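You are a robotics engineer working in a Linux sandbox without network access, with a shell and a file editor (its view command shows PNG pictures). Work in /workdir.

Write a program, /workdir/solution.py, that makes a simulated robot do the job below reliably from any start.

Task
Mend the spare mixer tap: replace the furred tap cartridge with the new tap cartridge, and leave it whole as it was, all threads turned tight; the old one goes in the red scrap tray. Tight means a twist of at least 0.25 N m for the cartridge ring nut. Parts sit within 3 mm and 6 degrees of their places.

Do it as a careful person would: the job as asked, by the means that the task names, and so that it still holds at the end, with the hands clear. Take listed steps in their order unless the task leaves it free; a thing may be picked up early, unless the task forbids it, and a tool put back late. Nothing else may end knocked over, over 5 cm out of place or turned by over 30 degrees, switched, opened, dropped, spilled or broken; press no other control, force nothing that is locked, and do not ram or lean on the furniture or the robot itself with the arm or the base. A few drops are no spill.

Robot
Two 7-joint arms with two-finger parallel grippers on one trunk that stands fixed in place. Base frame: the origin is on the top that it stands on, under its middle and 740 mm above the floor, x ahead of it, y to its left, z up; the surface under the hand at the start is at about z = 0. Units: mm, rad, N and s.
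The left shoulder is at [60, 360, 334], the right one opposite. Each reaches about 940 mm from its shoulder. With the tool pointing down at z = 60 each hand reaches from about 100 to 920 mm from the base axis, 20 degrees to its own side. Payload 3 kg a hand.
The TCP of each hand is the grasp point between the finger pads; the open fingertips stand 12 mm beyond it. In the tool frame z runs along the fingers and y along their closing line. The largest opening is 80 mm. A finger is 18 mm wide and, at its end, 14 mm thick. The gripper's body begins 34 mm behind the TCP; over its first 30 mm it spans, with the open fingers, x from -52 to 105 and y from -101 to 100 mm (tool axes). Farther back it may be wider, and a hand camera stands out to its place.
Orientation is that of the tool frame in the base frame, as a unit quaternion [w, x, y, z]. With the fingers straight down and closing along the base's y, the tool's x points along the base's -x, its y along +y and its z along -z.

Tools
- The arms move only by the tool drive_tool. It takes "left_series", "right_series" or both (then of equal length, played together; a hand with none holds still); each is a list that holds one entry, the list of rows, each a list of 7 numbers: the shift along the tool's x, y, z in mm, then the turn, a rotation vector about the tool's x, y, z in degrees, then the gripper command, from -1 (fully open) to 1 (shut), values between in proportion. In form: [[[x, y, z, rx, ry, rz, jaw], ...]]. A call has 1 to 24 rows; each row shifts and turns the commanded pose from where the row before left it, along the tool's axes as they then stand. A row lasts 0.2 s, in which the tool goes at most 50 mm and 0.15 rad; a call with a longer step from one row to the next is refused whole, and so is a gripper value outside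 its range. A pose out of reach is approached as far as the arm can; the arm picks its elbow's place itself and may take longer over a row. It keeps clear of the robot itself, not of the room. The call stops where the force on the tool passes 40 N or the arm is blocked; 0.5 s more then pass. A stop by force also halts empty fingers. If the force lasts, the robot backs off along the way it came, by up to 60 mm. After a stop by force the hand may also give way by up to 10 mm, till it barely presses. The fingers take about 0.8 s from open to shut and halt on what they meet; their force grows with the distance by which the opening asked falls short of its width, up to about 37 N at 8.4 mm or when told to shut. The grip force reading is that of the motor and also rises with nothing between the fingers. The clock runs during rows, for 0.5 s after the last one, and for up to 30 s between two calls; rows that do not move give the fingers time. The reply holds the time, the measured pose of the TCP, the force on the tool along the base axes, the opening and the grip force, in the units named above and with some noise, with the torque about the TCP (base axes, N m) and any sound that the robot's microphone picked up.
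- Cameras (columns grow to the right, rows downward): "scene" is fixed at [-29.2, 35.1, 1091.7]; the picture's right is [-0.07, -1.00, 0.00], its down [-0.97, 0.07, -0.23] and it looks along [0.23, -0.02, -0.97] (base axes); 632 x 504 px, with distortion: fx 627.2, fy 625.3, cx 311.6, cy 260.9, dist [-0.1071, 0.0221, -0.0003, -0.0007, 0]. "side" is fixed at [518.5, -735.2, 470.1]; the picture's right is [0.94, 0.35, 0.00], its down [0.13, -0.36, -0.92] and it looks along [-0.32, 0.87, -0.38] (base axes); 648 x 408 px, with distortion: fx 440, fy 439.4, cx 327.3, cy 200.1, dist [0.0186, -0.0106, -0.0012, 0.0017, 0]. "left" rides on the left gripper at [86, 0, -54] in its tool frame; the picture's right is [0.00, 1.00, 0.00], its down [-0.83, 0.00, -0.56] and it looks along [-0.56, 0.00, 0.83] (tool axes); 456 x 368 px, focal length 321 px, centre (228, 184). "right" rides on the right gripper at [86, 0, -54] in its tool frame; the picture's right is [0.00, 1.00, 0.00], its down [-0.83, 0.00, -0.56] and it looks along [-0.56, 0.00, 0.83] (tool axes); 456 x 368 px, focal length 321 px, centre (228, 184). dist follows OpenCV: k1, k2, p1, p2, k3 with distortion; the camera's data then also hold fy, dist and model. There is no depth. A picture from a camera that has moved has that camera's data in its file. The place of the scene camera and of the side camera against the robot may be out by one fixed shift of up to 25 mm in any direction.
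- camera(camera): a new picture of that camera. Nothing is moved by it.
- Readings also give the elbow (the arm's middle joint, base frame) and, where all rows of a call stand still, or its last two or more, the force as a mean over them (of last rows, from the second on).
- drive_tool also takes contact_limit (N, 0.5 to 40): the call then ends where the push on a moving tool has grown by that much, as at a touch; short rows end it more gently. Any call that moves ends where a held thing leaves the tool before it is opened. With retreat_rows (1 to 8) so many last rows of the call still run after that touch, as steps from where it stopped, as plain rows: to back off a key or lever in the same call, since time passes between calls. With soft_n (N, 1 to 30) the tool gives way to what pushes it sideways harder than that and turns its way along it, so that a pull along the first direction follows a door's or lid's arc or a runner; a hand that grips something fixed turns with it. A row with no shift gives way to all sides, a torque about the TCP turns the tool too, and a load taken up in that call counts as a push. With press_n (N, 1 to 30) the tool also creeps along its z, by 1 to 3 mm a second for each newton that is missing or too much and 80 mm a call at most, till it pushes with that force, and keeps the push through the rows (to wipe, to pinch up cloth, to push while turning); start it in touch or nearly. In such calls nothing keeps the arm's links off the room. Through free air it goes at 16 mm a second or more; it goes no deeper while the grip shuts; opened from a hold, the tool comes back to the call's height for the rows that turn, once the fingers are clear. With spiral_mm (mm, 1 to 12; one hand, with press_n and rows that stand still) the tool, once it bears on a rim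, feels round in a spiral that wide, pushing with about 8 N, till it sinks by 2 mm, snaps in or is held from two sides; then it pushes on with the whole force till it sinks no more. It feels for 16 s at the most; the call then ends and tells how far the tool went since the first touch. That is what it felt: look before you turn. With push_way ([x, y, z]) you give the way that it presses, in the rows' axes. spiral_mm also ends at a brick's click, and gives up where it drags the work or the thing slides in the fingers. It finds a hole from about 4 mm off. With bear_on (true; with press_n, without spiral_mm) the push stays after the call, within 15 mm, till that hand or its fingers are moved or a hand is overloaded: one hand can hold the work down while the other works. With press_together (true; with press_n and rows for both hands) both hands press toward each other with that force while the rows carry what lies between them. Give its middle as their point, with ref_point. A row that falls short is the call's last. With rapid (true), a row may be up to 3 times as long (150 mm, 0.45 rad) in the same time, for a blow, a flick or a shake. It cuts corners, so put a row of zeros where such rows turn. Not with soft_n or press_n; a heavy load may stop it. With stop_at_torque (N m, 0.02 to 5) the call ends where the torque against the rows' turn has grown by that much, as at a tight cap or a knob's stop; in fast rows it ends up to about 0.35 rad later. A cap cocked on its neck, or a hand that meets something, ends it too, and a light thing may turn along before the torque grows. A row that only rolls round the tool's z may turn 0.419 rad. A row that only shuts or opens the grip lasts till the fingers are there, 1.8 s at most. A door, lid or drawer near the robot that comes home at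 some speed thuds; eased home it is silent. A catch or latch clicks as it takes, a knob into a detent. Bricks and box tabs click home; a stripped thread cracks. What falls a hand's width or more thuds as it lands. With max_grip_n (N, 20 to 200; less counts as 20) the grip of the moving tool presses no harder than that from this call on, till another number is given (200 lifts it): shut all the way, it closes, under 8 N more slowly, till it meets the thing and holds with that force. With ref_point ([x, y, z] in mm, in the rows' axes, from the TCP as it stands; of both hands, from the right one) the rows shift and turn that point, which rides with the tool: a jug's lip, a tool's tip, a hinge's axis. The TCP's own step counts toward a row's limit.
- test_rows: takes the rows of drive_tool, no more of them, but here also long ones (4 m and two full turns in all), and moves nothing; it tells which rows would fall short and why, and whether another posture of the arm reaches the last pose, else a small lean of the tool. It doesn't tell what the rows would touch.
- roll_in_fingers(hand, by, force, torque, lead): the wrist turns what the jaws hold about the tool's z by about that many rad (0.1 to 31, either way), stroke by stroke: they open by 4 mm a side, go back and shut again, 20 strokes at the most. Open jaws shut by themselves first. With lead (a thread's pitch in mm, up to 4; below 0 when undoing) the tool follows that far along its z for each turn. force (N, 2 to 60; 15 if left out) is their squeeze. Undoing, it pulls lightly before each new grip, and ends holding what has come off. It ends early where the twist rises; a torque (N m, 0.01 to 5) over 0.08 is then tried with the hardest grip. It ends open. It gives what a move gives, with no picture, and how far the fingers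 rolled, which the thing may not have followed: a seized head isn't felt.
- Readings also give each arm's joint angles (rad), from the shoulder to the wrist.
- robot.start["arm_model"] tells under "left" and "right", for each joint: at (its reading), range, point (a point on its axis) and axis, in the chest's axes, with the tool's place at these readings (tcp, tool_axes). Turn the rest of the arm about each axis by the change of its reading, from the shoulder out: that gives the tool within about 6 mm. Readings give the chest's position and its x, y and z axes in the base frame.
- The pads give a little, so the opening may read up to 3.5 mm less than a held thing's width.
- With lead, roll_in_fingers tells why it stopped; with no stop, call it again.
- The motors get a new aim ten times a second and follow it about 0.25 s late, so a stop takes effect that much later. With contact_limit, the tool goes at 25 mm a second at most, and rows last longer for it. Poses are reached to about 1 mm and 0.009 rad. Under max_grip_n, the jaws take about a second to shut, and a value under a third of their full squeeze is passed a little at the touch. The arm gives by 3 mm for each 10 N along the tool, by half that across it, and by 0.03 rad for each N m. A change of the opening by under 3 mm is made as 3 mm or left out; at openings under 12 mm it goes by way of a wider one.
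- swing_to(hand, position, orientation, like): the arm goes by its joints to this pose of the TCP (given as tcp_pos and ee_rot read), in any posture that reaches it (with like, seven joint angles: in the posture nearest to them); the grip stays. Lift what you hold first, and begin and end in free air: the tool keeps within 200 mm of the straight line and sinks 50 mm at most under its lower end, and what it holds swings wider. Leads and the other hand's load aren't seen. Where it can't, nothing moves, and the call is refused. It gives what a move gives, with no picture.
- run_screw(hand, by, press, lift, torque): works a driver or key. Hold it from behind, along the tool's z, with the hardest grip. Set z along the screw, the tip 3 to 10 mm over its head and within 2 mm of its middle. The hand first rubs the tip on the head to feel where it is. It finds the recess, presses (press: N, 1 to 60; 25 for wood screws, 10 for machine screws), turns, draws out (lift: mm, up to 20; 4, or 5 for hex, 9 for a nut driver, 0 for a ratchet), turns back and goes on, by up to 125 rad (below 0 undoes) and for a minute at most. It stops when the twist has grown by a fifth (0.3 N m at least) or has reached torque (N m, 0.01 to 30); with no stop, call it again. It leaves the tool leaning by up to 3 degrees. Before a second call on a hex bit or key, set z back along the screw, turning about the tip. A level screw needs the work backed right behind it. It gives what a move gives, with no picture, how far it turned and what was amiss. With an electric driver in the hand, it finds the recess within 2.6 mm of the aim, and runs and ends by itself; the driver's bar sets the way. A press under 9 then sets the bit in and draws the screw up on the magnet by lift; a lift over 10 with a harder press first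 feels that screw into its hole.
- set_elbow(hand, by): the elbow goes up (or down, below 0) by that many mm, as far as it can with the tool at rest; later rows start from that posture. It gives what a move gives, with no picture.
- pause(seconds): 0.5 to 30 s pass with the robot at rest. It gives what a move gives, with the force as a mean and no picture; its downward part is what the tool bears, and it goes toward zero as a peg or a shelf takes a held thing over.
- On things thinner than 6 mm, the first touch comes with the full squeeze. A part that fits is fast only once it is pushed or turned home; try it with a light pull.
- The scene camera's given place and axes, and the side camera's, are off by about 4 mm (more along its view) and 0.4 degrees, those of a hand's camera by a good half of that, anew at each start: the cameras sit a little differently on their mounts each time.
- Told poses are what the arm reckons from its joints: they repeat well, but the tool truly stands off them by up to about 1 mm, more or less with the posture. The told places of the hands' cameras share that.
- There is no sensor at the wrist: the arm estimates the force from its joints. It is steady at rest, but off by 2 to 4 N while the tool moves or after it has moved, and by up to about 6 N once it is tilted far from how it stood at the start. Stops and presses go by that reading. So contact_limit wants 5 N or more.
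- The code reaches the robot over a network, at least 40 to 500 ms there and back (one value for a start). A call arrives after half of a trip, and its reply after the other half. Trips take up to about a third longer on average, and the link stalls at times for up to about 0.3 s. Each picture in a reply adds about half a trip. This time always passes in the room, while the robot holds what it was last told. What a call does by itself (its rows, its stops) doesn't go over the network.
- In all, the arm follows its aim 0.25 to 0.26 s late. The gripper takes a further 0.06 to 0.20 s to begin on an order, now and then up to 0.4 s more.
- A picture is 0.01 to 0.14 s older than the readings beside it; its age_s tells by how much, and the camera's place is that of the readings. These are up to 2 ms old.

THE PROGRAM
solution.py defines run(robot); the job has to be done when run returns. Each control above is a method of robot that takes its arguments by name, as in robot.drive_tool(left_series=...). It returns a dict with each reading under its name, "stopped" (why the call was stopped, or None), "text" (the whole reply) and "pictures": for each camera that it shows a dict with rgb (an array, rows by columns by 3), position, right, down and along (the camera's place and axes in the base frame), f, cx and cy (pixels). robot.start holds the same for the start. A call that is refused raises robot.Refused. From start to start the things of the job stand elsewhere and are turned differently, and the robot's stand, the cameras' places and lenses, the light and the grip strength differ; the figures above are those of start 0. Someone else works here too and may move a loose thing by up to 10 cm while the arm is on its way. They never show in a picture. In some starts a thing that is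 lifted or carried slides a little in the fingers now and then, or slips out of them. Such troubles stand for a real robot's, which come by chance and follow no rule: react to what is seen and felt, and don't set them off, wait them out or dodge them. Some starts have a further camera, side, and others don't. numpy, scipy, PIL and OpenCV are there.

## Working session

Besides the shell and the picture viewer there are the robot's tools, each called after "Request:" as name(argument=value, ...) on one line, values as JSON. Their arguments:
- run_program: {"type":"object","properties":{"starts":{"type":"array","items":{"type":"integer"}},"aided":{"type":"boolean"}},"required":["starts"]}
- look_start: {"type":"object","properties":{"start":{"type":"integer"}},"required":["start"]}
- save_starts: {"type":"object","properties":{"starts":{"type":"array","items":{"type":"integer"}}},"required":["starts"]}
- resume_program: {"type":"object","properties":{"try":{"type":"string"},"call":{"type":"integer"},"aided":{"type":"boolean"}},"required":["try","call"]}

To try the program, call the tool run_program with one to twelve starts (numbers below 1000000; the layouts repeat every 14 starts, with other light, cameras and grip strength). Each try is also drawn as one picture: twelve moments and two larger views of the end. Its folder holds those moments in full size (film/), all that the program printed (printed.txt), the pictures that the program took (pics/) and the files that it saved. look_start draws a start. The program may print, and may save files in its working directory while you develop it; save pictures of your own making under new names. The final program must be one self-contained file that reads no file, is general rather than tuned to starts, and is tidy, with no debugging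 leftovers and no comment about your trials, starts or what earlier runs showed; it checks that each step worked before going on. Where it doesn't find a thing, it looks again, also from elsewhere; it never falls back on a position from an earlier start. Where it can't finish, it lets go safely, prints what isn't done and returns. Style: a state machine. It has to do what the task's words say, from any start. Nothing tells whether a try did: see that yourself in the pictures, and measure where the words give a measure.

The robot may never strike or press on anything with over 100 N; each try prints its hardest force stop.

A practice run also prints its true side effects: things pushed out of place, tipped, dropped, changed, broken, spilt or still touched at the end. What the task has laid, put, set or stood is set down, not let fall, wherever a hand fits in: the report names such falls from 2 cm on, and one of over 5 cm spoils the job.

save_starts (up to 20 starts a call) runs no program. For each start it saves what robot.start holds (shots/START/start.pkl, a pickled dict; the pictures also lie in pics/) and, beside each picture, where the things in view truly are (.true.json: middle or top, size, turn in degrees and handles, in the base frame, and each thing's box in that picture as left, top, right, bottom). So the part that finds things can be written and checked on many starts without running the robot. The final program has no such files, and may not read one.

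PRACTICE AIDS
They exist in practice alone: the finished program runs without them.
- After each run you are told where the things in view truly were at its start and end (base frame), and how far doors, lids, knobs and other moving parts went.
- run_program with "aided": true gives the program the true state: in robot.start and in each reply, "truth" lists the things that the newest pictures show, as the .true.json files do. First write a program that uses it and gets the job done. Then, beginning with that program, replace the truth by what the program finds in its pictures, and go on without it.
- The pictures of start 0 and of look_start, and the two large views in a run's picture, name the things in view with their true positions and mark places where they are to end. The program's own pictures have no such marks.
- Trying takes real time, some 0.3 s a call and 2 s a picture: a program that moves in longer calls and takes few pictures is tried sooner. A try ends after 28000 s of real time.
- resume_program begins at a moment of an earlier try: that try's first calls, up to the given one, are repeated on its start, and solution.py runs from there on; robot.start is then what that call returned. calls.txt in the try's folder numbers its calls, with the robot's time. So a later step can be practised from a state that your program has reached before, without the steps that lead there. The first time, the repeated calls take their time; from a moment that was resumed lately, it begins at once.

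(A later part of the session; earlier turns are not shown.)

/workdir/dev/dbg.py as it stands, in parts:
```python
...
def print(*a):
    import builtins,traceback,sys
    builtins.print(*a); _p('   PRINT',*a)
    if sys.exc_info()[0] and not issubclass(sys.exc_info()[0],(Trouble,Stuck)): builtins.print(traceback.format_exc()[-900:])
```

```bash
cd /workdir && cp solution.py dev/final_108.py && cat > solution.py <<'E'
def run(robot):
    print(robot.start["text"])
E
grep -H "stops so far" runs/*/dbg.txt | awk -F: '!s[$1]++' | cut -c1-250
```

```text
runs/033_start29/dbg.txt:  70 drive l t104 [353.9 340.   97.7] -109.1 -0.1 F[ 0.7 -0.2  1.2] Mz0.02 o49.1 g30 q3 0.8 stopped in row 1 (left hand): the force on the tool passed i ['stops so far: 1, the hardest at 40 N']
runs/037_start29/dbg.txt:  2 drive l t105 [353.9 339.9  97.8] -109.0 0.0 F[ 0.7 -0.5  1.5] Mz-0.03 o49.1 g30 q3 0.8 stopped in row 1 (left hand): the force on the tool passed i ['stops so far: 1, the hardest at 40 N']
runs/038_start39/dbg.txt:  55 drive l t74 [330.6 543.5  14.5] 40.1 0.0 F[ 0.6 -0.7 -3.5] Mz0.13 o42.1 g34 q3 -0.1 stopped in row 12 (left hand): the force on the tool passed  ['stops so far: 1, the hardest at 40 N']
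runs/039_start48/dbg.txt:  365 drive r t548 [198.  -15.2  32.2] 99.8 -53.9 F[ 0.5 -0.8 -0.7] Mz-0.34 o59.5 g0 q3 -0.1 stopped in row 2 (right hand): the force on the tool passed  ['stops so far: 1, the hardest at 40 N']
runs/039_start49/dbg.txt:  207 drive r t363 [260.6 142.8 111.5] 75.0 12.4 F[0.6 2.  1.3] Mz0.15 o30.8 g0 q3 0.4 stopped in row 3 (right hand): the force on the tool passed  ['stops so far: 1, the hardest at 40 N']
runs/042_start42/dbg.txt:  156 drive r t260 [264.1 242.8 132.2] 75.4 -0.8 F[-1.3 -3.   1.2] Mz0.0 o9.0 g44 q3 0.3 stopped in row 3 (right hand): the force on the tool passed  ['stops so far: 1, the hardest at 56 N']
runs/044_start43/dbg.txt:  372 drive l t659 [477.4 585.5  65.3] -79.8 -58.7 F[-0.7 -7.3 -1.4] Mz-0.15 o49.2 g39 q3 -1.1 stopped in row 12 (left hand): the arm was blocked; the comm ['the left forearm leant on something, up to 20 N', 'stops so far: 1'
runs/046_start48/dbg.txt:  373 drive r t604 [284.5 -70.9  75.4] 60.0 -75.4 F[1.8 0.  1.1] Mz-0.3 o49.0 g41 q3 -0.6 stopped in row 20 (right hand): the arm was blocked (forearm ['the right forearm leant on something, up to 22 N', 'stops so far: 1']
runs/047_start42/dbg.txt:  164 drive r t303 [286.  -43.8 125.5] 60.1 -99.5 F[ 7.  -6.1  0.7] Mz-1.23 o41.2 g44 q3 -0.5 stopped in row 6 (right hand): the arm was blocked; the comm ['the right forearm leant on something, up to 34 N', 'stops so far: 1'
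runs/048_start58/dbg.txt:  42 drive r t81 [210.8 285.5 224.5] -173.2 0.1 F[ 1.7  1.6 -0.4] Mz-0.05 o80.0 g0 q3 0.4 stopped in row 1 (left hand): the arm was blocked (arm near  ['stops so far: 1']
runs/049_start58/dbg.txt:  175 drive r t305 [188.1  48.8  12.5] 60.3 -0.4 F[ 0.2 -0.7  3.7] Mz-0.15 o57.8 g0 q3 0.0 stopped in row 2 (right hand): the force on the tool passed  ['stops so far: 1, the hardest at 40 N']
runs/051_start58/dbg.txt:  550 swing r t1006 [194.2 277.9 119.9] 149.5 -3.4 F[ 2.7 -0.1  0.1] Mz-0.13 o79.7 g0 q3 0.9 stopped (right hand): the force on the tool passed its limit ['stops so far: 1, the hardest at 40 N']
runs/054_start71/dbg.txt:  157 drive l t246 [159.1 174.6  71.9] -118.3 -35.2 F[ 0.9  2.5 -1.3] Mz-0.11 o22.9 g37 q3 0.9 stopped in row 8 (left hand): the arm was blocked (arm near  ['stops so far: 1']
runs/055_start81/dbg.txt:  238 drive l t344 [353.7 339.6 101.8] 10.9 -0.3 F[ 1.7  2.7 -8.4] Mz0.02 o48.8 g38 q3 0.7 stopped in row 17 (left hand): the force on the tool passed  ['stops so far: 1, the hardest at 44 N']
runs/058_start109/dbg.txt:  114 drive l t192 [354.3 340.  101.5] 11.3 0.5 F[  8.    8.3 -14. ] Mz-0.19 o49.2 g41 q3 1.2 stopped in row 3 (left hand): the force on the tool passed i ['stops so far: 1, the hardest at 43 N']
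runs/059_start109/dbg.txt:  332 roll_ l t596 [353.5 340.8  97.9] -67.0 0.1 F[ 1.9  3.  -3.1] Mz-0.05 o66.5 g0 q3 0.7 the force on the tool passed its limit at 58 N (the readings ['stops so far: 1, the hardest at 58 N', 'fingers rolled: 1.117', 'strok
runs/090_start295/dbg.txt:  323 drive l t577 [353.2 339.4  97. ] -32.2 -0.2 F[-5.  -2.2  5.3] Mz-0.21 o48.7 g32 q3 1.1 stopped in row 6 (left hand): the force on the tool passed i ['stops so far: 1, the hardest at 40 N']
runs/091_start319/dbg.txt:  291 roll_ l t451 [354.7 339.4  97.7] -68.1 -0.3 F[ 2.9  1.9 -2.9] Mz-0.08 o74.1 g0 q3 0.8 the force on the tool passed its limit at 62 N (the readings ['stops so far: 1, the hardest at 62 N', 'fingers rolled: 1.117', 'stro
runs/095_start109/dbg.txt:  355 roll_ l t629 [354.2 339.5  97.5] -8.9 0.0 F[-0.2  2.2  1.4] Mz-0.04 o69.7 g0 q3 -0.7 the force on the tool passed its limit at 40 N (the readings ['stops so far: 1, the hardest at 40 N', 'fingers rolled: 0.175', 'strok
runs/097_start109/dbg.txt:  3 drive l t913 [422.9 570.4 429.9] 30.3 -0.3 F[ 1.   0.8 -2.4] Mz0.16 o80.0 g0 q3 -0.0  ['stops so far: 1, the hardest at 40 N']
runs/099_start109/dbg.txt:  2 drive l t657 [354.3 340.1 162.6] 1.8 -0.1 F[-1.1  0.3 -0.3] Mz0.11 o61.8 g0 q3 -0.6  ['stops so far: 1, the hardest at 40 N']
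```

Request:
resume_program(try="108_start365", call=401)

```text
start 365: the program ran to its end; ended at 583 s after 0 calls; force stops 1, the hardest at 137 N; side effects: mixer nut is still touched; picture: runs/109_start365/film.png
truly, at the start (base frame, mm): new tap cartridge middle [250.0, 476.0, 34.0], turned -90.0 degrees; cartridge ring nut middle [354.0, 339.0, 96.0], turned 135.0 degrees; mixer lever middle [377.0, 363.0, 129.0], turned 135.0 degrees; scrap dish top [162.0, 190.0, 4.0], turned 37.0 degrees; leaflet middle [380.0, 26.0, 133.0], turned -134.0 degrees
truly, at the end (base frame, mm): new tap cartridge middle [353.0, 339.0, 95.0], turned -146.0 degrees; cartridge ring nut middle [354.0, 339.0, 97.0], turned 64.0 degrees; mixer lever middle [520.0, 530.0, 16.0], turned 110.0 degrees; furred tap cartridge middle [167.0, 210.0, 38.0], turned 39.0 degrees; scrap dish top [162.0, 190.0, 4.0], turned 37.0 degrees; red scrap tray middle [162.0, 190.0, 13.0], turned 37.0 degrees; leaflet middle [380.0, 26.0, 133.0], turned -134.0 degrees; third socket switch middle [356.0, -434.0, 287.0], turned to -7.0 degrees (shut -7.0, open 7.0); fourth socket switch middle [335.0, -455.0, 287.0], turned to 7.0 degrees (shut -7.0, open 7.0)
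truly, parts that move: third socket switch turns from -7 (shut) to 7 (open) degrees: -7 at the start, -7 to -7 on the way, -7 at the end; fourth socket switch turns from -7 (shut) to 7 (open) degrees: 7 at the start, 7 to 7 on the way, 7 at the end; hobby tool box lid turns from 0 (shut) to 105 (open) degrees: -0 at the start, -0 to -0 on the way, -0 at the end
t: 583.0
left_tcp_pos: [353.2, 339.9, 97.6]
left_ee_rot: [-0.001, 0.865, 0.501, 0.0]
left_wrist_force: [-1.2, 1.6, 3.5]
left_ft_torque: [-0.09, 0.27, -0.12]
left_opening: 49.2
left_gripper_force: 29.2
left_joint angles: [-0.501, -0.173, 0.716, 3.035, 0.438, 0.264, -2.311]
left_elbow: [92.1, 315.8, 655.8]
right_tcp_pos: [381.9, -90.0, 429.8]
right_ee_rot: [-0.002, -0.344, 0.939, -0.002]
right_wrist_force: [1.7, -1.2, 0.3]
right_ft_torque: [-0.07, 0.06, -0.09]
right_opening: 79.9
right_gripper_force: 0.1
right_joint angles: [0.674, -0.438, 0.021, 2.265, 0.007, 1.318, -0.01]
right_elbow: [13.0, -395.8, 655.0]
left joints allow a turn about the tool's z of: [1.222, -4.887]
chest position: [0.1, 0.1, 334.0]
chest axes: [[1.0, 0.0, 0.0001], [0.0, 1.0, 0.0], [-0.0001, 0.0, 1.0]]
stops so far: 1, the hardest at 137 N
```

```bash
cd /workdir && cat solution.py && wc -l dev/final_108.py && ls runs | tail -3
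```

```text
def run(robot):
    print(robot.start["text"])
2028 dev/final_108.py
108_start370
108_start371
109_start365
```

Request:
resume_program(try="108_start365", call=351)

```text
start 365: the program ran to its end; ended at 498 s after 0 calls; force stops 1, the hardest at 137 N; side effects: none; picture: runs/110_start365/film.png
truly, at the start (base frame, mm): new tap cartridge middle [250.0, 476.0, 34.0], turned -90.0 degrees; cartridge ring nut middle [354.0, 339.0, 96.0], turned 135.0 degrees; mixer lever middle [377.0, 363.0, 129.0], turned 135.0 degrees; scrap dish top [162.0, 190.0, 4.0], turned 37.0 degrees; leaflet middle [380.0, 26.0, 133.0], turned -134.0 degrees
truly, at the end (base frame, mm): new tap cartridge middle [353.0, 339.0, 95.0], turned -146.0 degrees; cartridge ring nut middle [354.0, 339.0, 101.0], turned -55.0 degrees; mixer lever middle [520.0, 530.0, 16.0], turned 110.0 degrees; furred tap cartridge middle [167.0, 210.0, 38.0], turned 39.0 degrees; scrap dish top [162.0, 190.0, 4.0], turned 37.0 degrees; red scrap tray middle [162.0, 190.0, 13.0], turned 37.0 degrees; leaflet middle [380.0, 26.0, 133.0], turned -134.0 degrees; third socket switch middle [356.0, -434.0, 287.0], turned to -7.0 degrees (shut -7.0, open 7.0); fourth socket switch middle [335.0, -455.0, 287.0], turned to 7.0 degrees (shut -7.0, open 7.0)
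truly, parts that move: third socket switch turns from -7 (shut) to 7 (open) degrees: -7 at the start, -7 to -7 on the way, -7 at the end; fourth socket switch turns from -7 (shut) to 7 (open) degrees: 7 at the start, 7 to 7 on the way, 7 at the end; hobby tool box lid turns from 0 (shut) to 105 (open) degrees: -0 at the start, -0 to -0 on the way, -0 at the end
t: 498.3
left_tcp_pos: [353.0, 339.7, 167.2]
left_ee_rot: [0.001, -0.006, 1.0, 0.0]
left_wrist_force: [-1.5, 1.1, -0.4]
left_ft_torque: [-0.15, -0.01, -0.04]
left_opening: 75.1
left_gripper_force: 0.2
left_joint angles: [-0.274, -0.51, 0.461, 3.033, 0.391, 0.606, -0.18]
left_elbow: [-15.9, 299.8, 645.8]
right_tcp_pos: [381.9, -90.1, 429.8]
right_ee_rot: [-0.002, -0.344, 0.939, -0.002]
right_wrist_force: [0.9, -0.2, -0.2]
right_ft_torque: [-0.16, -0.1, -0.01]
right_opening: 79.9
right_gripper_force: 0.1
right_joint angles: [0.675, -0.438, 0.019, 2.265, 0.007, 1.318, -0.01]
right_elbow: [13.0, -395.8, 655.0]
chest position: [0.1, 0.1, 334.0]
chest axes: [[1.0, 0.0, 0.0], [0.0, 1.0, 0.0], [0.0, 0.0, 1.0]]
stops so far: 1, the hardest at 137 N
```

Request:
resume_program(try="108_start365", call=233)

```text
start 365: the program ran to its end; ended at 333 s after 0 calls; force stops 0; side effects: mixer cartridge is still touched; picture: runs/111_start365/film.png
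truly, at the start (base frame, mm): new tap cartridge middle [250.0, 476.0, 34.0], turned -90.0 degrees; cartridge ring nut middle [354.0, 339.0, 96.0], turned 135.0 degrees; mixer lever middle [377.0, 363.0, 129.0], turned 135.0 degrees; scrap dish top [162.0, 190.0, 4.0], turned 37.0 degrees; leaflet middle [380.0, 26.0, 133.0], turned -134.0 degrees
truly, at the end (base frame, mm): new tap cartridge middle [393.0, 499.0, 77.0], turned -84.0 degrees; cartridge ring nut middle [572.0, 387.0, 13.0], turned -83.0 degrees; mixer lever middle [520.0, 530.0, 16.0], turned 110.0 degrees; furred tap cartridge middle [167.0, 210.0, 38.0], turned 39.0 degrees; scrap dish top [162.0, 190.0, 4.0], turned 37.0 degrees; leaflet middle [380.0, 26.0, 133.0], turned -134.0 degrees; third socket switch middle [356.0, -434.0, 287.0], turned to -7.0 degrees (shut -7.0, open 7.0); red scrap tray middle [162.0, 190.0, 13.0], turned 37.0 degrees; fourth socket switch middle [335.0, -455.0, 287.0], turned to 7.0 degrees (shut -7.0, open 7.0)
truly, parts that move: third socket switch turns from -7 (shut) to 7 (open) degrees: -7 at the start, -7 to -7 on the way, -7 at the end; fourth socket switch turns from -7 (shut) to 7 (open) degrees: 7 at the start, 7 to 7 on the way, 7 at the end; hobby tool box lid turns from 0 (shut) to 105 (open) degrees: -0 at the start, -0 to -0 on the way, -0 at the end
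every row is in reach
```

Request:
resume_program(try="108_start365", call=288)

```text
start 365: the program ran to its end; ended at 418 s after 0 calls; force stops 0; side effects: none; picture: runs/112_start365/film.png
truly, at the start (base frame, mm): new tap cartridge middle [250.0, 476.0, 34.0], turned -90.0 degrees; cartridge ring nut middle [354.0, 339.0, 96.0], turned 135.0 degrees; mixer lever middle [377.0, 363.0, 129.0], turned 135.0 degrees; scrap dish top [162.0, 190.0, 4.0], turned 37.0 degrees; leaflet middle [380.0, 26.0, 133.0], turned -134.0 degrees
truly, at the end (base frame, mm): new tap cartridge middle [375.0, 551.0, 17.0], turned -86.0 degrees; cartridge ring nut middle [572.0, 387.0, 13.0], turned -83.0 degrees; mixer lever middle [520.0, 530.0, 16.0], turned 110.0 degrees; furred tap cartridge middle [167.0, 210.0, 38.0], turned 39.0 degrees; scrap dish top [162.0, 190.0, 4.0], turned 37.0 degrees; red scrap tray middle [162.0, 190.0, 13.0], turned 37.0 degrees; leaflet middle [380.0, 26.0, 133.0], turned -134.0 degrees
t: 417.7
left_tcp_pos: [354.3, 339.5, 149.0]
left_ee_rot: [0.008, 0.0, 1.0, -0.004]
left_wrist_force: [-1.2, 1.1, 0.1]
left_ft_torque: [-0.19, 0.04, 0.12]
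left_opening: 0.0
left_gripper_force: 23.3
left_joint angles: [-0.461, -0.471, 0.714, 3.03, 0.621, 0.55, -0.344]
left_elbow: [5.1, 271.8, 643.8]
right_tcp_pos: [381.9, -90.0, 429.8]
right_ee_rot: [-0.002, -0.344, 0.939, -0.002]
right_wrist_force: [1.3, 0.0, 0.6]
right_ft_torque: [-0.12, 0.16, -0.1]
right_opening: 79.9
right_gripper_force: 0.1
right_joint angles: [0.675, -0.438, 0.019, 2.265, 0.007, 1.318, -0.01]
right_elbow: [13.0, -395.8, 655.0]
left joints allow a turn about the tool's z of: [3.316, -2.793]
chest position: [0.1, 0.1, 334.0]
chest axes: [[1.0, 0.0, 0.0], [0.0, 1.0, 0.0], [0.0, 0.0, 1.0]]
```

```bash
cd /workdir && wc -l runs/110_start365/calls.txt runs/109_start365/calls.txt; python3 - <<'E'
import cv2,numpy as np
ns=[262,279,283,289,291,296,301,307,312,314,319,324,338,345,347,352,358,363,370,378]
ims=[]
for n in ns:
    im=cv2.imread(f'runs/108_start365/pics/{n:03d}_left.png'); im=cv2.resize(im,(342,276)); cv2.putText(im,str(n),(5,22),0,0.7,(0,255,255),2); ims.append(im)
cv2.imwrite('dev/m365.png',np.vstack([np.hstack(ims[i:i+5]) for i in range(0,20,5)]))
E
```

```text
  351 runs/110_start365/calls.txt
  401 runs/109_start365/calls.txt
  752 total
```

View /workdir/dev/m365.png

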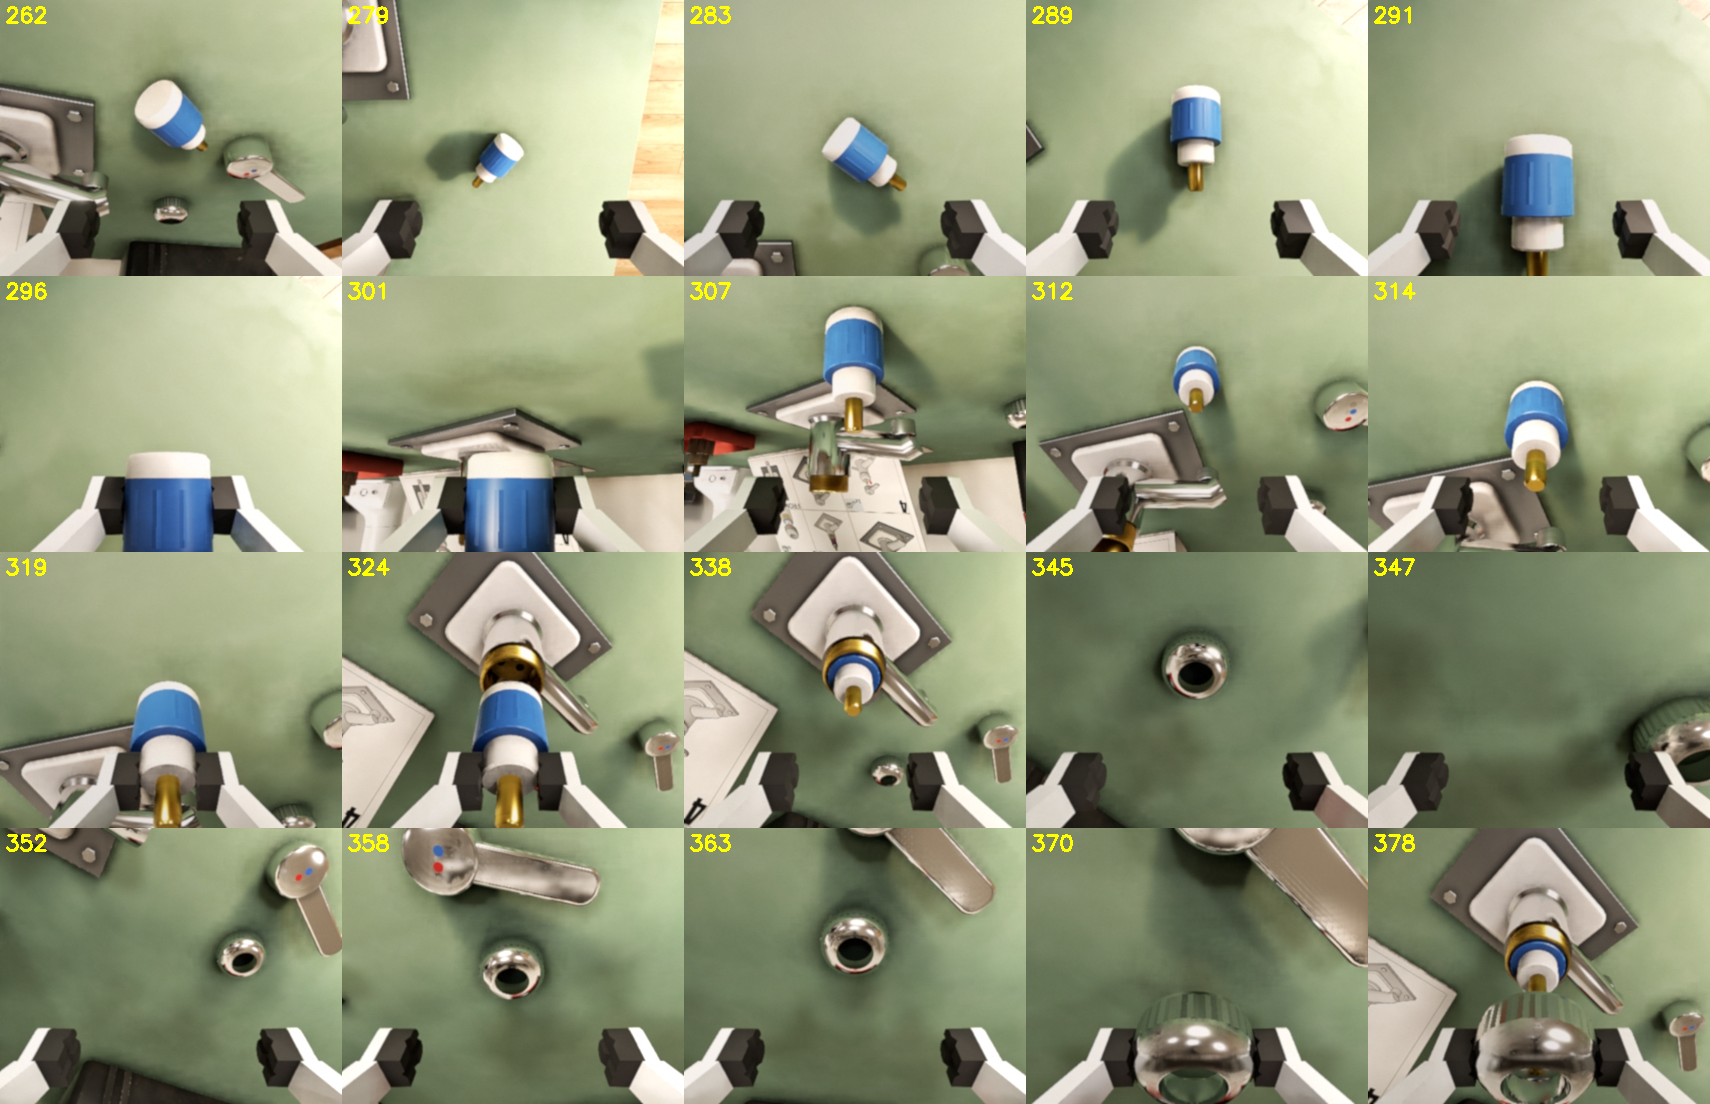

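Request:
resume_program(try="110_start365", call=289)

```text
start 365: the program ran to its end; ended at 421 s after 0 calls; force stops 0; side effects: none; picture: runs/113_start365/film.png
truly, at the start (base frame, mm): new tap cartridge middle [250.0, 476.0, 34.0], turned -90.0 degrees; cartridge ring nut middle [354.0, 339.0, 96.0], turned 135.0 degrees; mixer lever middle [377.0, 363.0, 129.0], turned 135.0 degrees; scrap dish top [162.0, 190.0, 4.0], turned 37.0 degrees; leaflet middle [380.0, 26.0, 133.0], turned -134.0 degrees
truly, at the end (base frame, mm): new tap cartridge middle [375.0, 551.0, 17.0], turned -86.0 degrees; cartridge ring nut middle [572.0, 387.0, 13.0], turned -83.0 degrees; mixer lever middle [520.0, 530.0, 16.0], turned 110.0 degrees; furred tap cartridge middle [167.0, 210.0, 38.0], turned 39.0 degrees; scrap dish top [162.0, 190.0, 4.0], turned 37.0 degrees; red scrap tray middle [162.0, 190.0, 13.0], turned 37.0 degrees; leaflet middle [380.0, 26.0, 133.0], turned -134.0 degrees
t: 421.2
left_tcp_pos: [354.0, 339.6, 108.3]
left_ee_rot: [0.008, 0.0, 1.0, -0.004]
left_wrist_force: [0.2, 1.2, 0.0]
left_mean force: [0.17, 1.21, 0.12]
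left_ft_torque: [-0.11, 0.13, 0.01]
left_opening: 0.0
left_gripper_force: 22.2
left_joint angles: [-0.553, -0.25, 0.813, 3.03, 0.62, 0.323, -0.346]
left_elbow: [71.9, 297.1, 654.0]
right_tcp_pos: [382.0, -90.2, 429.7]
right_ee_rot: [-0.002, -0.344, 0.939, -0.002]
right_wrist_force: [1.2, 0.1, 0.7]
right_mean force: [1.18, 0.03, 0.68]
right_ft_torque: [-0.13, 0.16, -0.09]
right_opening: 79.9
right_gripper_force: 0.0
right_joint angles: [0.675, -0.438, 0.019, 2.265, 0.007, 1.318, -0.01]
right_elbow: [13.2, -395.9, 655.0]
left joints allow a turn about the tool's z of: [3.316, -2.793]
chest position: [0.1, 0.1, 334.0]
chest axes: [[1.0, 0.0, 0.0], [0.0, 1.0, 0.0], [0.0, 0.0, 1.0]]
```

Request:
resume_program(try="108_start365", call=290, aided=true)

```text
start 365: the program ran to its end; ended at 423 s after 0 calls; force stops 0; side effects: none; picture: runs/114_start365/film.png
truly, at the start (base frame, mm): new tap cartridge middle [250.0, 476.0, 34.0], turned -90.0 degrees; cartridge ring nut middle [354.0, 339.0, 96.0], turned 135.0 degrees; mixer lever middle [377.0, 363.0, 129.0], turned 135.0 degrees; scrap dish top [162.0, 190.0, 4.0], turned 37.0 degrees; leaflet middle [380.0, 26.0, 133.0], turned -134.0 degrees
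truly, at the end (base frame, mm): new tap cartridge middle [375.0, 551.0, 17.0], turned -86.0 degrees; cartridge ring nut middle [572.0, 387.0, 13.0], turned -83.0 degrees; mixer lever middle [520.0, 530.0, 16.0], turned 110.0 degrees; furred tap cartridge middle [167.0, 210.0, 38.0], turned 39.0 degrees; scrap dish top [162.0, 190.0, 4.0], turned 37.0 degrees; red scrap tray middle [162.0, 190.0, 13.0], turned 37.0 degrees; leaflet middle [380.0, 26.0, 133.0], turned -134.0 degrees
t: 422.8
left_tcp_pos: [354.1, 339.7, 104.8]
left_ee_rot: [0.008, 0.0, 1.0, -0.004]
left_wrist_force: [-0.1, 1.6, 0.3]
left_mean force: [-0.05, 1.45, 0.39]
left_ft_torque: [-0.1, 0.07, 0.13]
left_opening: 0.0
left_gripper_force: 22.2
left_joint angles: [-0.564, -0.227, 0.822, 3.03, 0.609, 0.302, -0.339]
left_elbow: [78.9, 300.1, 655.0]
right_tcp_pos: [382.0, -90.2, 429.7]
right_ee_rot: [-0.002, -0.344, 0.939, -0.002]
right_wrist_force: [1.2, 0.0, 0.6]
right_mean force: [1.19, 0.01, 0.69]
right_ft_torque: [-0.12, 0.16, -0.09]
right_opening: 79.9
right_gripper_force: 0.0
right_joint angles: [0.675, -0.438, 0.019, 2.265, 0.007, 1.318, -0.01]
right_elbow: [13.2, -395.9, 655.0]
left joints allow a turn about the tool's z of: [3.316, -2.793]
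chest position: [0.1, 0.1, 334.0]
chest axes: [[1.0, 0.0, 0.0], [0.0, 1.0, 0.0], [0.0, 0.0, 1.0]]
```

Request:
resume_program(try="108_start361", call=1)

```text
start 361: the program ran to its end; ended at 2 s after 0 calls; force stops 0; side effects: none; picture: runs/115_start361/film.png
truly, at the start (base frame, mm): new tap cartridge middle [280.0, 215.0, 34.0], turned -126.0 degrees; cartridge ring nut middle [354.0, 339.0, 96.0], turned 135.0 degrees; mixer lever middle [377.0, 363.0, 129.0], turned 135.0 degrees; scrap dish top [158.0, 157.0, 4.0], turned -112.0 degrees; leaflet middle [417.0, 32.0, 133.0], turned -151.0 degrees
truly, at the end (base frame, mm): new tap cartridge middle [280.0, 215.0, 34.0], turned -126.0 degrees; cartridge ring nut middle [354.0, 339.0, 96.0], turned 135.0 degrees; mixer lever middle [377.0, 363.0, 129.0], turned 135.0 degrees; scrap dish top [158.0, 157.0, 4.0], turned -112.0 degrees; leaflet middle [417.0, 32.0, 133.0], turned -151.0 degrees
every row is in reach
```

Request:
resume_program(try="108_start363", call=1)

```text
start 363: the program ran to its end; ended at 2 s after 0 calls; force stops 0; side effects: none; picture: runs/116_start363/film.png
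truly, at the start (base frame, mm): new tap cartridge middle [131.0, 57.0, 34.0], turned -92.0 degrees; cartridge ring nut middle [210.0, 240.0, 96.0], turned 180.0 degrees; mixer lever middle [210.0, 274.0, 129.0], turned 180.0 degrees; scrap dish top [205.0, -260.0, 4.0], turned -90.0 degrees; leaflet middle [552.0, 52.0, 133.0], turned -94.0 degrees; hobby tool box lid middle [634.0, 590.0, 167.0], turned to -0.0 degrees (shut 0.0, open 105.0)
truly, at the end (base frame, mm): new tap cartridge middle [131.0, 57.0, 34.0], turned -92.0 degrees; cartridge ring nut middle [210.0, 240.0, 96.0], turned 180.0 degrees; mixer lever middle [210.0, 274.0, 129.0], turned 180.0 degrees; scrap dish top [205.0, -260.0, 4.0], turned -90.0 degrees; leaflet middle [552.0, 52.0, 133.0], turned -94.0 degrees; hobby tool box lid middle [634.0, 590.0, 167.0], turned to -0.0 degrees (shut 0.0, open 105.0)
truly, parts that move: hobby tool box lid turns from 0 (shut) to 105 (open) degrees: -0 at the start, -0 to -0 on the way, -0 at the end
every row is in reach
```

Request:
resume_program(try="108_start364", call=1)

```text
start 364: the program ran to its end; ended at 2 s after 0 calls; force stops 0; side effects: none; picture: runs/117_start364/film.png
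truly, at the start (base frame, mm): new tap cartridge middle [171.0, -5.0, 34.0], turned -99.0 degrees; cartridge ring nut middle [260.0, 240.0, 96.0], turned 180.0 degrees; mixer lever middle [260.0, 274.0, 129.0], turned 180.0 degrees; scrap dish top [255.0, -260.0, 4.0], turned -90.0 degrees; leaflet middle [572.0, 45.0, 133.0], turned -94.0 degrees; hobby tool box lid middle [684.0, 590.0, 167.0], turned to -0.0 degrees (shut 0.0, open 105.0)
truly, at the end (base frame, mm): new tap cartridge middle [171.0, -5.0, 34.0], turned -99.0 degrees; cartridge ring nut middle [260.0, 240.0, 96.0], turned 180.0 degrees; mixer lever middle [260.0, 274.0, 129.0], turned 180.0 degrees; scrap dish top [255.0, -260.0, 4.0], turned -90.0 degrees; leaflet middle [572.0, 45.0, 133.0], turned -94.0 degrees; hobby tool box lid middle [684.0, 590.0, 167.0], turned to -0.0 degrees (shut 0.0, open 105.0)
truly, parts that move: hobby tool box lid turns from 0 (shut) to 105 (open) degrees: -0 at the start, -0 to -0 on the way, -0 at the end
every row is in reach
```

Request:
resume_program(try="108_start366", call=1)

```text
start 366: the program ran to its end; ended at 1 s after 0 calls; force stops 0; side effects: none; picture: runs/118_start366/film.png
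truly, at the start (base frame, mm): new tap cartridge middle [336.0, 303.0, 34.0], turned -82.0 degrees; cartridge ring nut middle [210.0, 290.0, 96.0], turned -180.0 degrees; mixer lever middle [210.0, 324.0, 129.0], turned -180.0 degrees; scrap dish top [205.0, -210.0, 4.0], turned -90.0 degrees; leaflet middle [547.0, 103.0, 133.0], turned -82.0 degrees; third socket switch middle [759.0, -255.0, 287.0], turned to -7.0 degrees (shut -7.0, open 7.0); fourth socket switch middle [759.0, -285.0, 287.0], turned to 7.0 degrees (shut -7.0, open 7.0); hobby tool box lid middle [634.0, 640.0, 167.0], turned to -0.0 degrees (shut 0.0, open 105.0)
truly, at the end (base frame, mm): new tap cartridge middle [336.0, 303.0, 34.0], turned -82.0 degrees; cartridge ring nut middle [210.0, 290.0, 96.0], turned -180.0 degrees; mixer lever middle [210.0, 324.0, 129.0], turned -180.0 degrees; scrap dish top [205.0, -210.0, 4.0], turned -90.0 degrees; leaflet middle [547.0, 103.0, 133.0], turned -82.0 degrees; third socket switch middle [759.0, -255.0, 287.0], turned to -7.0 degrees (shut -7.0, open 7.0); fourth socket switch middle [759.0, -285.0, 287.0], turned to 7.0 degrees (shut -7.0, open 7.0); hobby tool box lid middle [634.0, 640.0, 167.0], turned to -0.0 degrees (shut 0.0, open 105.0)
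truly, parts that move: third socket switch turns from -7 (shut) to 7 (open) degrees: -7 at the start, -7 to -7 on the way, -7 at the end; fourth socket switch turns from -7 (shut) to 7 (open) degrees: 7 at the start, 7 to 7 on the way, 7 at the end; hobby tool box lid turns from 0 (shut) to 105 (open) degrees: -0 at the start, -0 to -0 on the way, -0 at the end
every row is in reach
```

Request:
resume_program(try="108_start365", call=289)

```text
start 365: the program ran to its end; ended at 421 s after 0 calls; force stops 0; side effects: none; picture: runs/119_start365/film.png
truly, at the start (base frame, mm): new tap cartridge middle [250.0, 476.0, 34.0], turned -90.0 degrees; cartridge ring nut middle [354.0, 339.0, 96.0], turned 135.0 degrees; mixer lever middle [377.0, 363.0, 129.0], turned 135.0 degrees; scrap dish top [162.0, 190.0, 4.0], turned 37.0 degrees; leaflet middle [380.0, 26.0, 133.0], turned -134.0 degrees
truly, at the end (base frame, mm): new tap cartridge middle [375.0, 551.0, 17.0], turned -86.0 degrees; cartridge ring nut middle [572.0, 387.0, 13.0], turned -83.0 degrees; mixer lever middle [520.0, 530.0, 16.0], turned 110.0 degrees; furred tap cartridge middle [167.0, 210.0, 38.0], turned 39.0 degrees; scrap dish top [162.0, 190.0, 4.0], turned 37.0 degrees; red scrap tray middle [162.0, 190.0, 13.0], turned 37.0 degrees; leaflet middle [380.0, 26.0, 133.0], turned -134.0 degrees
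t: 421.2
left_tcp_pos: [354.0, 339.6, 108.3]
left_ee_rot: [0.008, 0.0, 1.0, -0.004]
left_wrist_force: [0.2, 1.2, 0.0]
left_mean force: [0.17, 1.21, 0.12]
left_ft_torque: [-0.11, 0.13, 0.01]
left_opening: 0.0
left_gripper_force: 22.2
left_joint angles: [-0.553, -0.25, 0.813, 3.03, 0.62, 0.323, -0.346]
left_elbow: [71.9, 297.1, 654.0]
right_tcp_pos: [382.0, -90.2, 429.7]
right_ee_rot: [-0.002, -0.344, 0.939, -0.002]
right_wrist_force: [1.2, 0.1, 0.7]
right_mean force: [1.18, 0.03, 0.68]
right_ft_torque: [-0.13, 0.16, -0.09]
right_opening: 79.9
right_gripper_force: 0.0
right_joint angles: [0.675, -0.438, 0.019, 2.265, 0.007, 1.318, -0.01]
right_elbow: [13.2, -395.9, 655.0]
left joints allow a turn about the tool's z of: [3.316, -2.793]
chest position: [0.1, 0.1, 334.0]
chest axes: [[1.0, 0.0, 0.0], [0.0, 1.0, 0.0], [0.0, 0.0, 1.0]]
```

Request:
resume_program(try="108_start365", call=350)

```text
start 365: the program ran to its end; ended at 496 s after 0 calls; force stops 1, the hardest at 40 N; side effects: none; picture: runs/120_start365/film.png
truly, at the start (base frame, mm): new tap cartridge middle [250.0, 476.0, 34.0], turned -90.0 degrees; cartridge ring nut middle [354.0, 339.0, 96.0], turned 135.0 degrees; mixer lever middle [377.0, 363.0, 129.0], turned 135.0 degrees; scrap dish top [162.0, 190.0, 4.0], turned 37.0 degrees; leaflet middle [380.0, 26.0, 133.0], turned -134.0 degrees
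truly, at the end (base frame, mm): new tap cartridge middle [375.0, 551.0, 17.0], turned -86.0 degrees; cartridge ring nut middle [354.0, 339.0, 101.0], turned -54.0 degrees; mixer lever middle [520.0, 530.0, 16.0], turned 110.0 degrees; furred tap cartridge middle [167.0, 210.0, 38.0], turned 39.0 degrees; scrap dish top [162.0, 190.0, 4.0], turned 37.0 degrees; red scrap tray middle [162.0, 190.0, 13.0], turned 37.0 degrees; leaflet middle [380.0, 26.0, 133.0], turned -134.0 degrees
truly, parts that move: hobby tool box lid turns from 0 (shut) to 105 (open) degrees: -0 at the start, -0 to -0 on the way, -0 at the end
t: 496.2
left_tcp_pos: [353.0, 341.0, 173.2]
left_ee_rot: [0.002, -0.009, 1.0, -0.001]
left_wrist_force: [0.3, -0.2, -1.1]
left_ft_torque: [0.06, 0.19, -0.24]
left_opening: 75.1
left_gripper_force: 0.2
left_joint angles: [-0.264, -0.532, 0.44, 3.032, 0.379, 0.63, -0.173]
left_elbow: [-23.9, 300.8, 643.8]
right_tcp_pos: [381.9, -90.0, 429.8]
right_ee_rot: [-0.002, -0.344, 0.939, -0.002]
right_wrist_force: [0.4, -0.2, 0.2]
right_ft_torque: [-0.11, 0.04, 0.03]
right_opening: 79.9
right_gripper_force: 0.1
right_joint angles: [0.675, -0.438, 0.019, 2.265, 0.007, 1.318, -0.01]
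right_elbow: [13.0, -395.8, 655.0]
left joints allow a turn about the tool's z of: [3.491, -2.618]
chest position: [0.1, 0.1, 334.0]
chest axes: [[1.0, 0.0, 0.0], [0.0, 1.0, 0.0], [0.0, 0.0, 1.0]]
stops so far: 1, the hardest at 40 N
```

```bash
cd /workdir && python3 - <<'E'
import numpy as np
def rd(f): return [(float(l.split()[1]),l.split()[3]) for l in open(f)]
a=rd('runs/108_start365/calls.txt'); b=rd('runs/120_start365/calls.txt'); c=rd('runs/110_start365/calls.txt')
for i in range(230,len(b)):
    da,db,dc=a[i][0]-a[i-1][0],b[i][0]-b[i-1][0],c[i][0]-c[i-1][0]
    if abs(da-db)>0.15 or i>=328: print(i+1,a[i][1],round(da,1),round(db,1),round(dc,1),'<<<' if abs(da-db)>0.15 else '')
E
grep -n "MOUNT ring" -A22 runs/09[5-6]_start109/dbg.txt | cut -c1-190 | head -60
```

```text
288 drive_tool 0.9 1.2 0.9 <<<
294 drive_tool 1.1 1.5 1.1 <<<
295 drive_tool 1.6 1.8 1.6 <<<
315 drive_tool 1.8 2.0 1.8 <<<
327 drive_tool 2.2 0.9 2.2 <<<
329 camera 0.1 0.0 0.1 
330 test_rows 0.3 0.3 0.3 
331 drive_tool 1.5 1.6 1.5 
332 drive_tool 2.6 2.6 2.6 
333 set_elbow 0.8 0.8 0.8 
334 drive_tool 1.0 1.0 1.0 
335 drive_tool 0.9 0.9 0.9 
336 camera 0.1 0.1 0.1 
337 drive_tool 1.4 1.4 1.4 
338 drive_tool 1.0 1.0 1.0 
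339 drive_tool 4.0 3.2 4.0 <<<
340 drive_tool 1.6 1.6 1.6 
341 drive_tool 1.1 1.1 1.1 
342 drive_tool 1.2 1.2 1.2 
343 drive_tool 1.9 1.7 1.9 <<<
344 drive_tool 1.0 1.2 1.0 <<<
345 drive_tool 1.1 1.1 1.1 
346 camera 0.1 0.1 0.1 
347 drive_tool 1.4 1.3 1.4 
348 set_elbow 1.1 1.1 1.1 
349 test_rows 0.0 0.1 0.0 
350 drive_tool 0.8 0.7 0.8 
278:263 t450 MOUNT ring nut left
279-  265 drive l t453 [525.7 359.6 163. ] 15.4 0.0 F[ 1.7  1.5 -0.9] Mz0.0 o49.2 g42 q3 -0.5  
280-  266 drive l t456 [351.2 338.9 162.7] 10.6 0.1 F[ 1.9  1.  -2.8] Mz-0.05 o49.2 g42 q3 -0.6  
281-  267 set_e l t457 [351.7 339.  162.3] 10.4 -0.0 F[ 2.   0.7 -1.4] Mz0.03 o49.2 g42 q3 -0.6  ['left hand out of reach, approached as far as the arm can: row 1']
282-  268 pic left ['mount', 'g'] 
283-    268 see_held  [-0.2 -0.8 13.7] up 0.1 share 0.09
284-  269 drive l t459 [350.7 339.2 148. ] 10.4 -0.0 F[ 0.2  0.5 -1. ] Mz-0.02 o49.2 g43 q3 -0.7  
285-  270 drive l t460 [352.  338.8 147.6] 11.0 -0.0 F[ 0.9  0.1 -1.6] Mz-0.01 o49.2 g42 q3 -0.7  
286-  271 drive l t461 [351.  339.2 147.7] 10.7 0.4 F[ 0.5  0.8 -0.6] Mz0.03 o49.2 g43 q3 -0.7  
287-  272 drive l t466 [351.7 339.3 102.1] 10.7 0.4 F[2.1 2.9 0.2] Mz0.07 o49.0 g41 q3 -0.8 stopped in row 16 (left hand): the force on the tool changed 
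288-  273 drive l t467 [351.7 339.3 102.1] 10.7 0.3 F[-1.8  1.5  8.3] Mz0.07 o49.0 g40 q3 -0.8  
289-  274 drive l t469 [351.7 339.3 102.1] 10.7 0.4 F[-0.4  1.2  4.8] Mz0.04 o49.0 g41 q3 -0.8  
290-  275 drive l t471 [351.7 339.3 102.1] 10.7 0.3 F[0.8 0.3 1.1] Mz0.08 o49.2 g23 q3 -0.8  
291-  276 drive l t473 [351.6 339.2 102.1] 10.7 0.3 F[-0.1  1.7  1. ] Mz0.09 o75.2 g0 q3 -0.8  
292-  277 drive l t474 [351.6 339.1 136.6] 10.7 0.3 F[ 0.  -0.3 -1.2] Mz-0.06 o75.2 g0 q3 -0.8  
293-  278 drive l t475 [352.1 339.1 166.8] 10.6 0.3 F[ 0.7 -0.6 -1. ] Mz-0.02 o75.2 g0 q3 -0.7  
294-  279 drive l t477 [351.1 339.4 165.5] 10.7 0.3 F[ 0.2 -0.6  0.2] Mz0.02 o75.2 g0 q3 -0.7  
295-  280 pic left ['check_seat', 'g'] 
296-    280 see_on_tap  [351.7 337.9  88.5] 45.7 share 0.49
297-    280 check_seat True  share 0.49
298-280 t477 TIGHTEN ring nut left
299-  281 drive l t479 [351.1 339.4 165.6] 10.7 0.3 F[ 0.2 -0.6  0.1] Mz0.01 o75.2 g0 q3 -0.7  
300-  282 set_e l t480 [351.2 339.4 165.4] 10.7 0.3 F[-0.4  0.8  0.2] Mz-0.01 o75.2 g0 q3 -0.7  ['left hand out of reach, approached as far as the arm can: row 1']
```

Request:
resume_program(try="108_start365", call=339)

```text
start 365: the program ran to its end; ended at 485 s after 0 calls; force stops 1, the hardest at 40 N; side effects: mixer nut is still touched; picture: runs/121_start365/film.png
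truly, at the start (base frame, mm): new tap cartridge middle [250.0, 476.0, 34.0], turned -90.0 degrees; cartridge ring nut middle [354.0, 339.0, 96.0], turned 135.0 degrees; mixer lever middle [377.0, 363.0, 129.0], turned 135.0 degrees; scrap dish top [162.0, 190.0, 4.0], turned 37.0 degrees; leaflet middle [380.0, 26.0, 133.0], turned -134.0 degrees
truly, at the end (base frame, mm): new tap cartridge middle [375.0, 551.0, 17.0], turned -86.0 degrees; cartridge ring nut middle [356.0, 341.0, 108.0], turned -54.0 degrees; mixer lever middle [520.0, 530.0, 16.0], turned 110.0 degrees; furred tap cartridge middle [167.0, 210.0, 38.0], turned 39.0 degrees; scrap dish top [162.0, 190.0, 4.0], turned 37.0 degrees; red scrap tray middle [162.0, 190.0, 13.0], turned 37.0 degrees; leaflet middle [380.0, 26.0, 133.0], turned -134.0 degrees
truly, parts that move: hobby tool box lid turns from 0 (shut) to 105 (open) degrees: -0 at the start, -0 to -0 on the way, -0 at the end
t: 485.0
left_tcp_pos: [354.8, 341.2, 107.1]
left_ee_rot: [0.002, -0.009, 1.0, -0.001]
left_wrist_force: [0.5, 1.1, 0.2]
left_ft_torque: [-0.12, 0.21, 0.05]
left_opening: 48.8
left_gripper_force: 29.5
left_joint angles: [-0.487, -0.225, 0.709, 3.032, 0.496, 0.314, -0.248]
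left_elbow: [77.1, 307.8, 655.8]
right_tcp_pos: [381.9, -90.0, 429.8]
right_ee_rot: [-0.002, -0.344, 0.939, -0.002]
right_wrist_force: [0.8, -0.6, 0.0]
right_ft_torque: [-0.14, 0.14, 0.08]
right_opening: 79.9
right_gripper_force: 0.1
right_joint angles: [0.675, -0.438, 0.019, 2.265, 0.007, 1.318, -0.01]
right_elbow: [13.0, -395.8, 655.0]
left joints allow a turn about the tool's z of: [3.316, -2.793]
chest position: [0.1, 0.1, 334.0]
chest axes: [[1.0, 0.0, 0.0], [0.0, 1.0, 0.0], [0.0, 0.0, 1.0]]
stops so far: 1, the hardest at 40 N
stopped in row 13 (left hand): the force on the tool changed by as much as was asked; the commanded pose now lies on the row's line, as far along as the tool got
```

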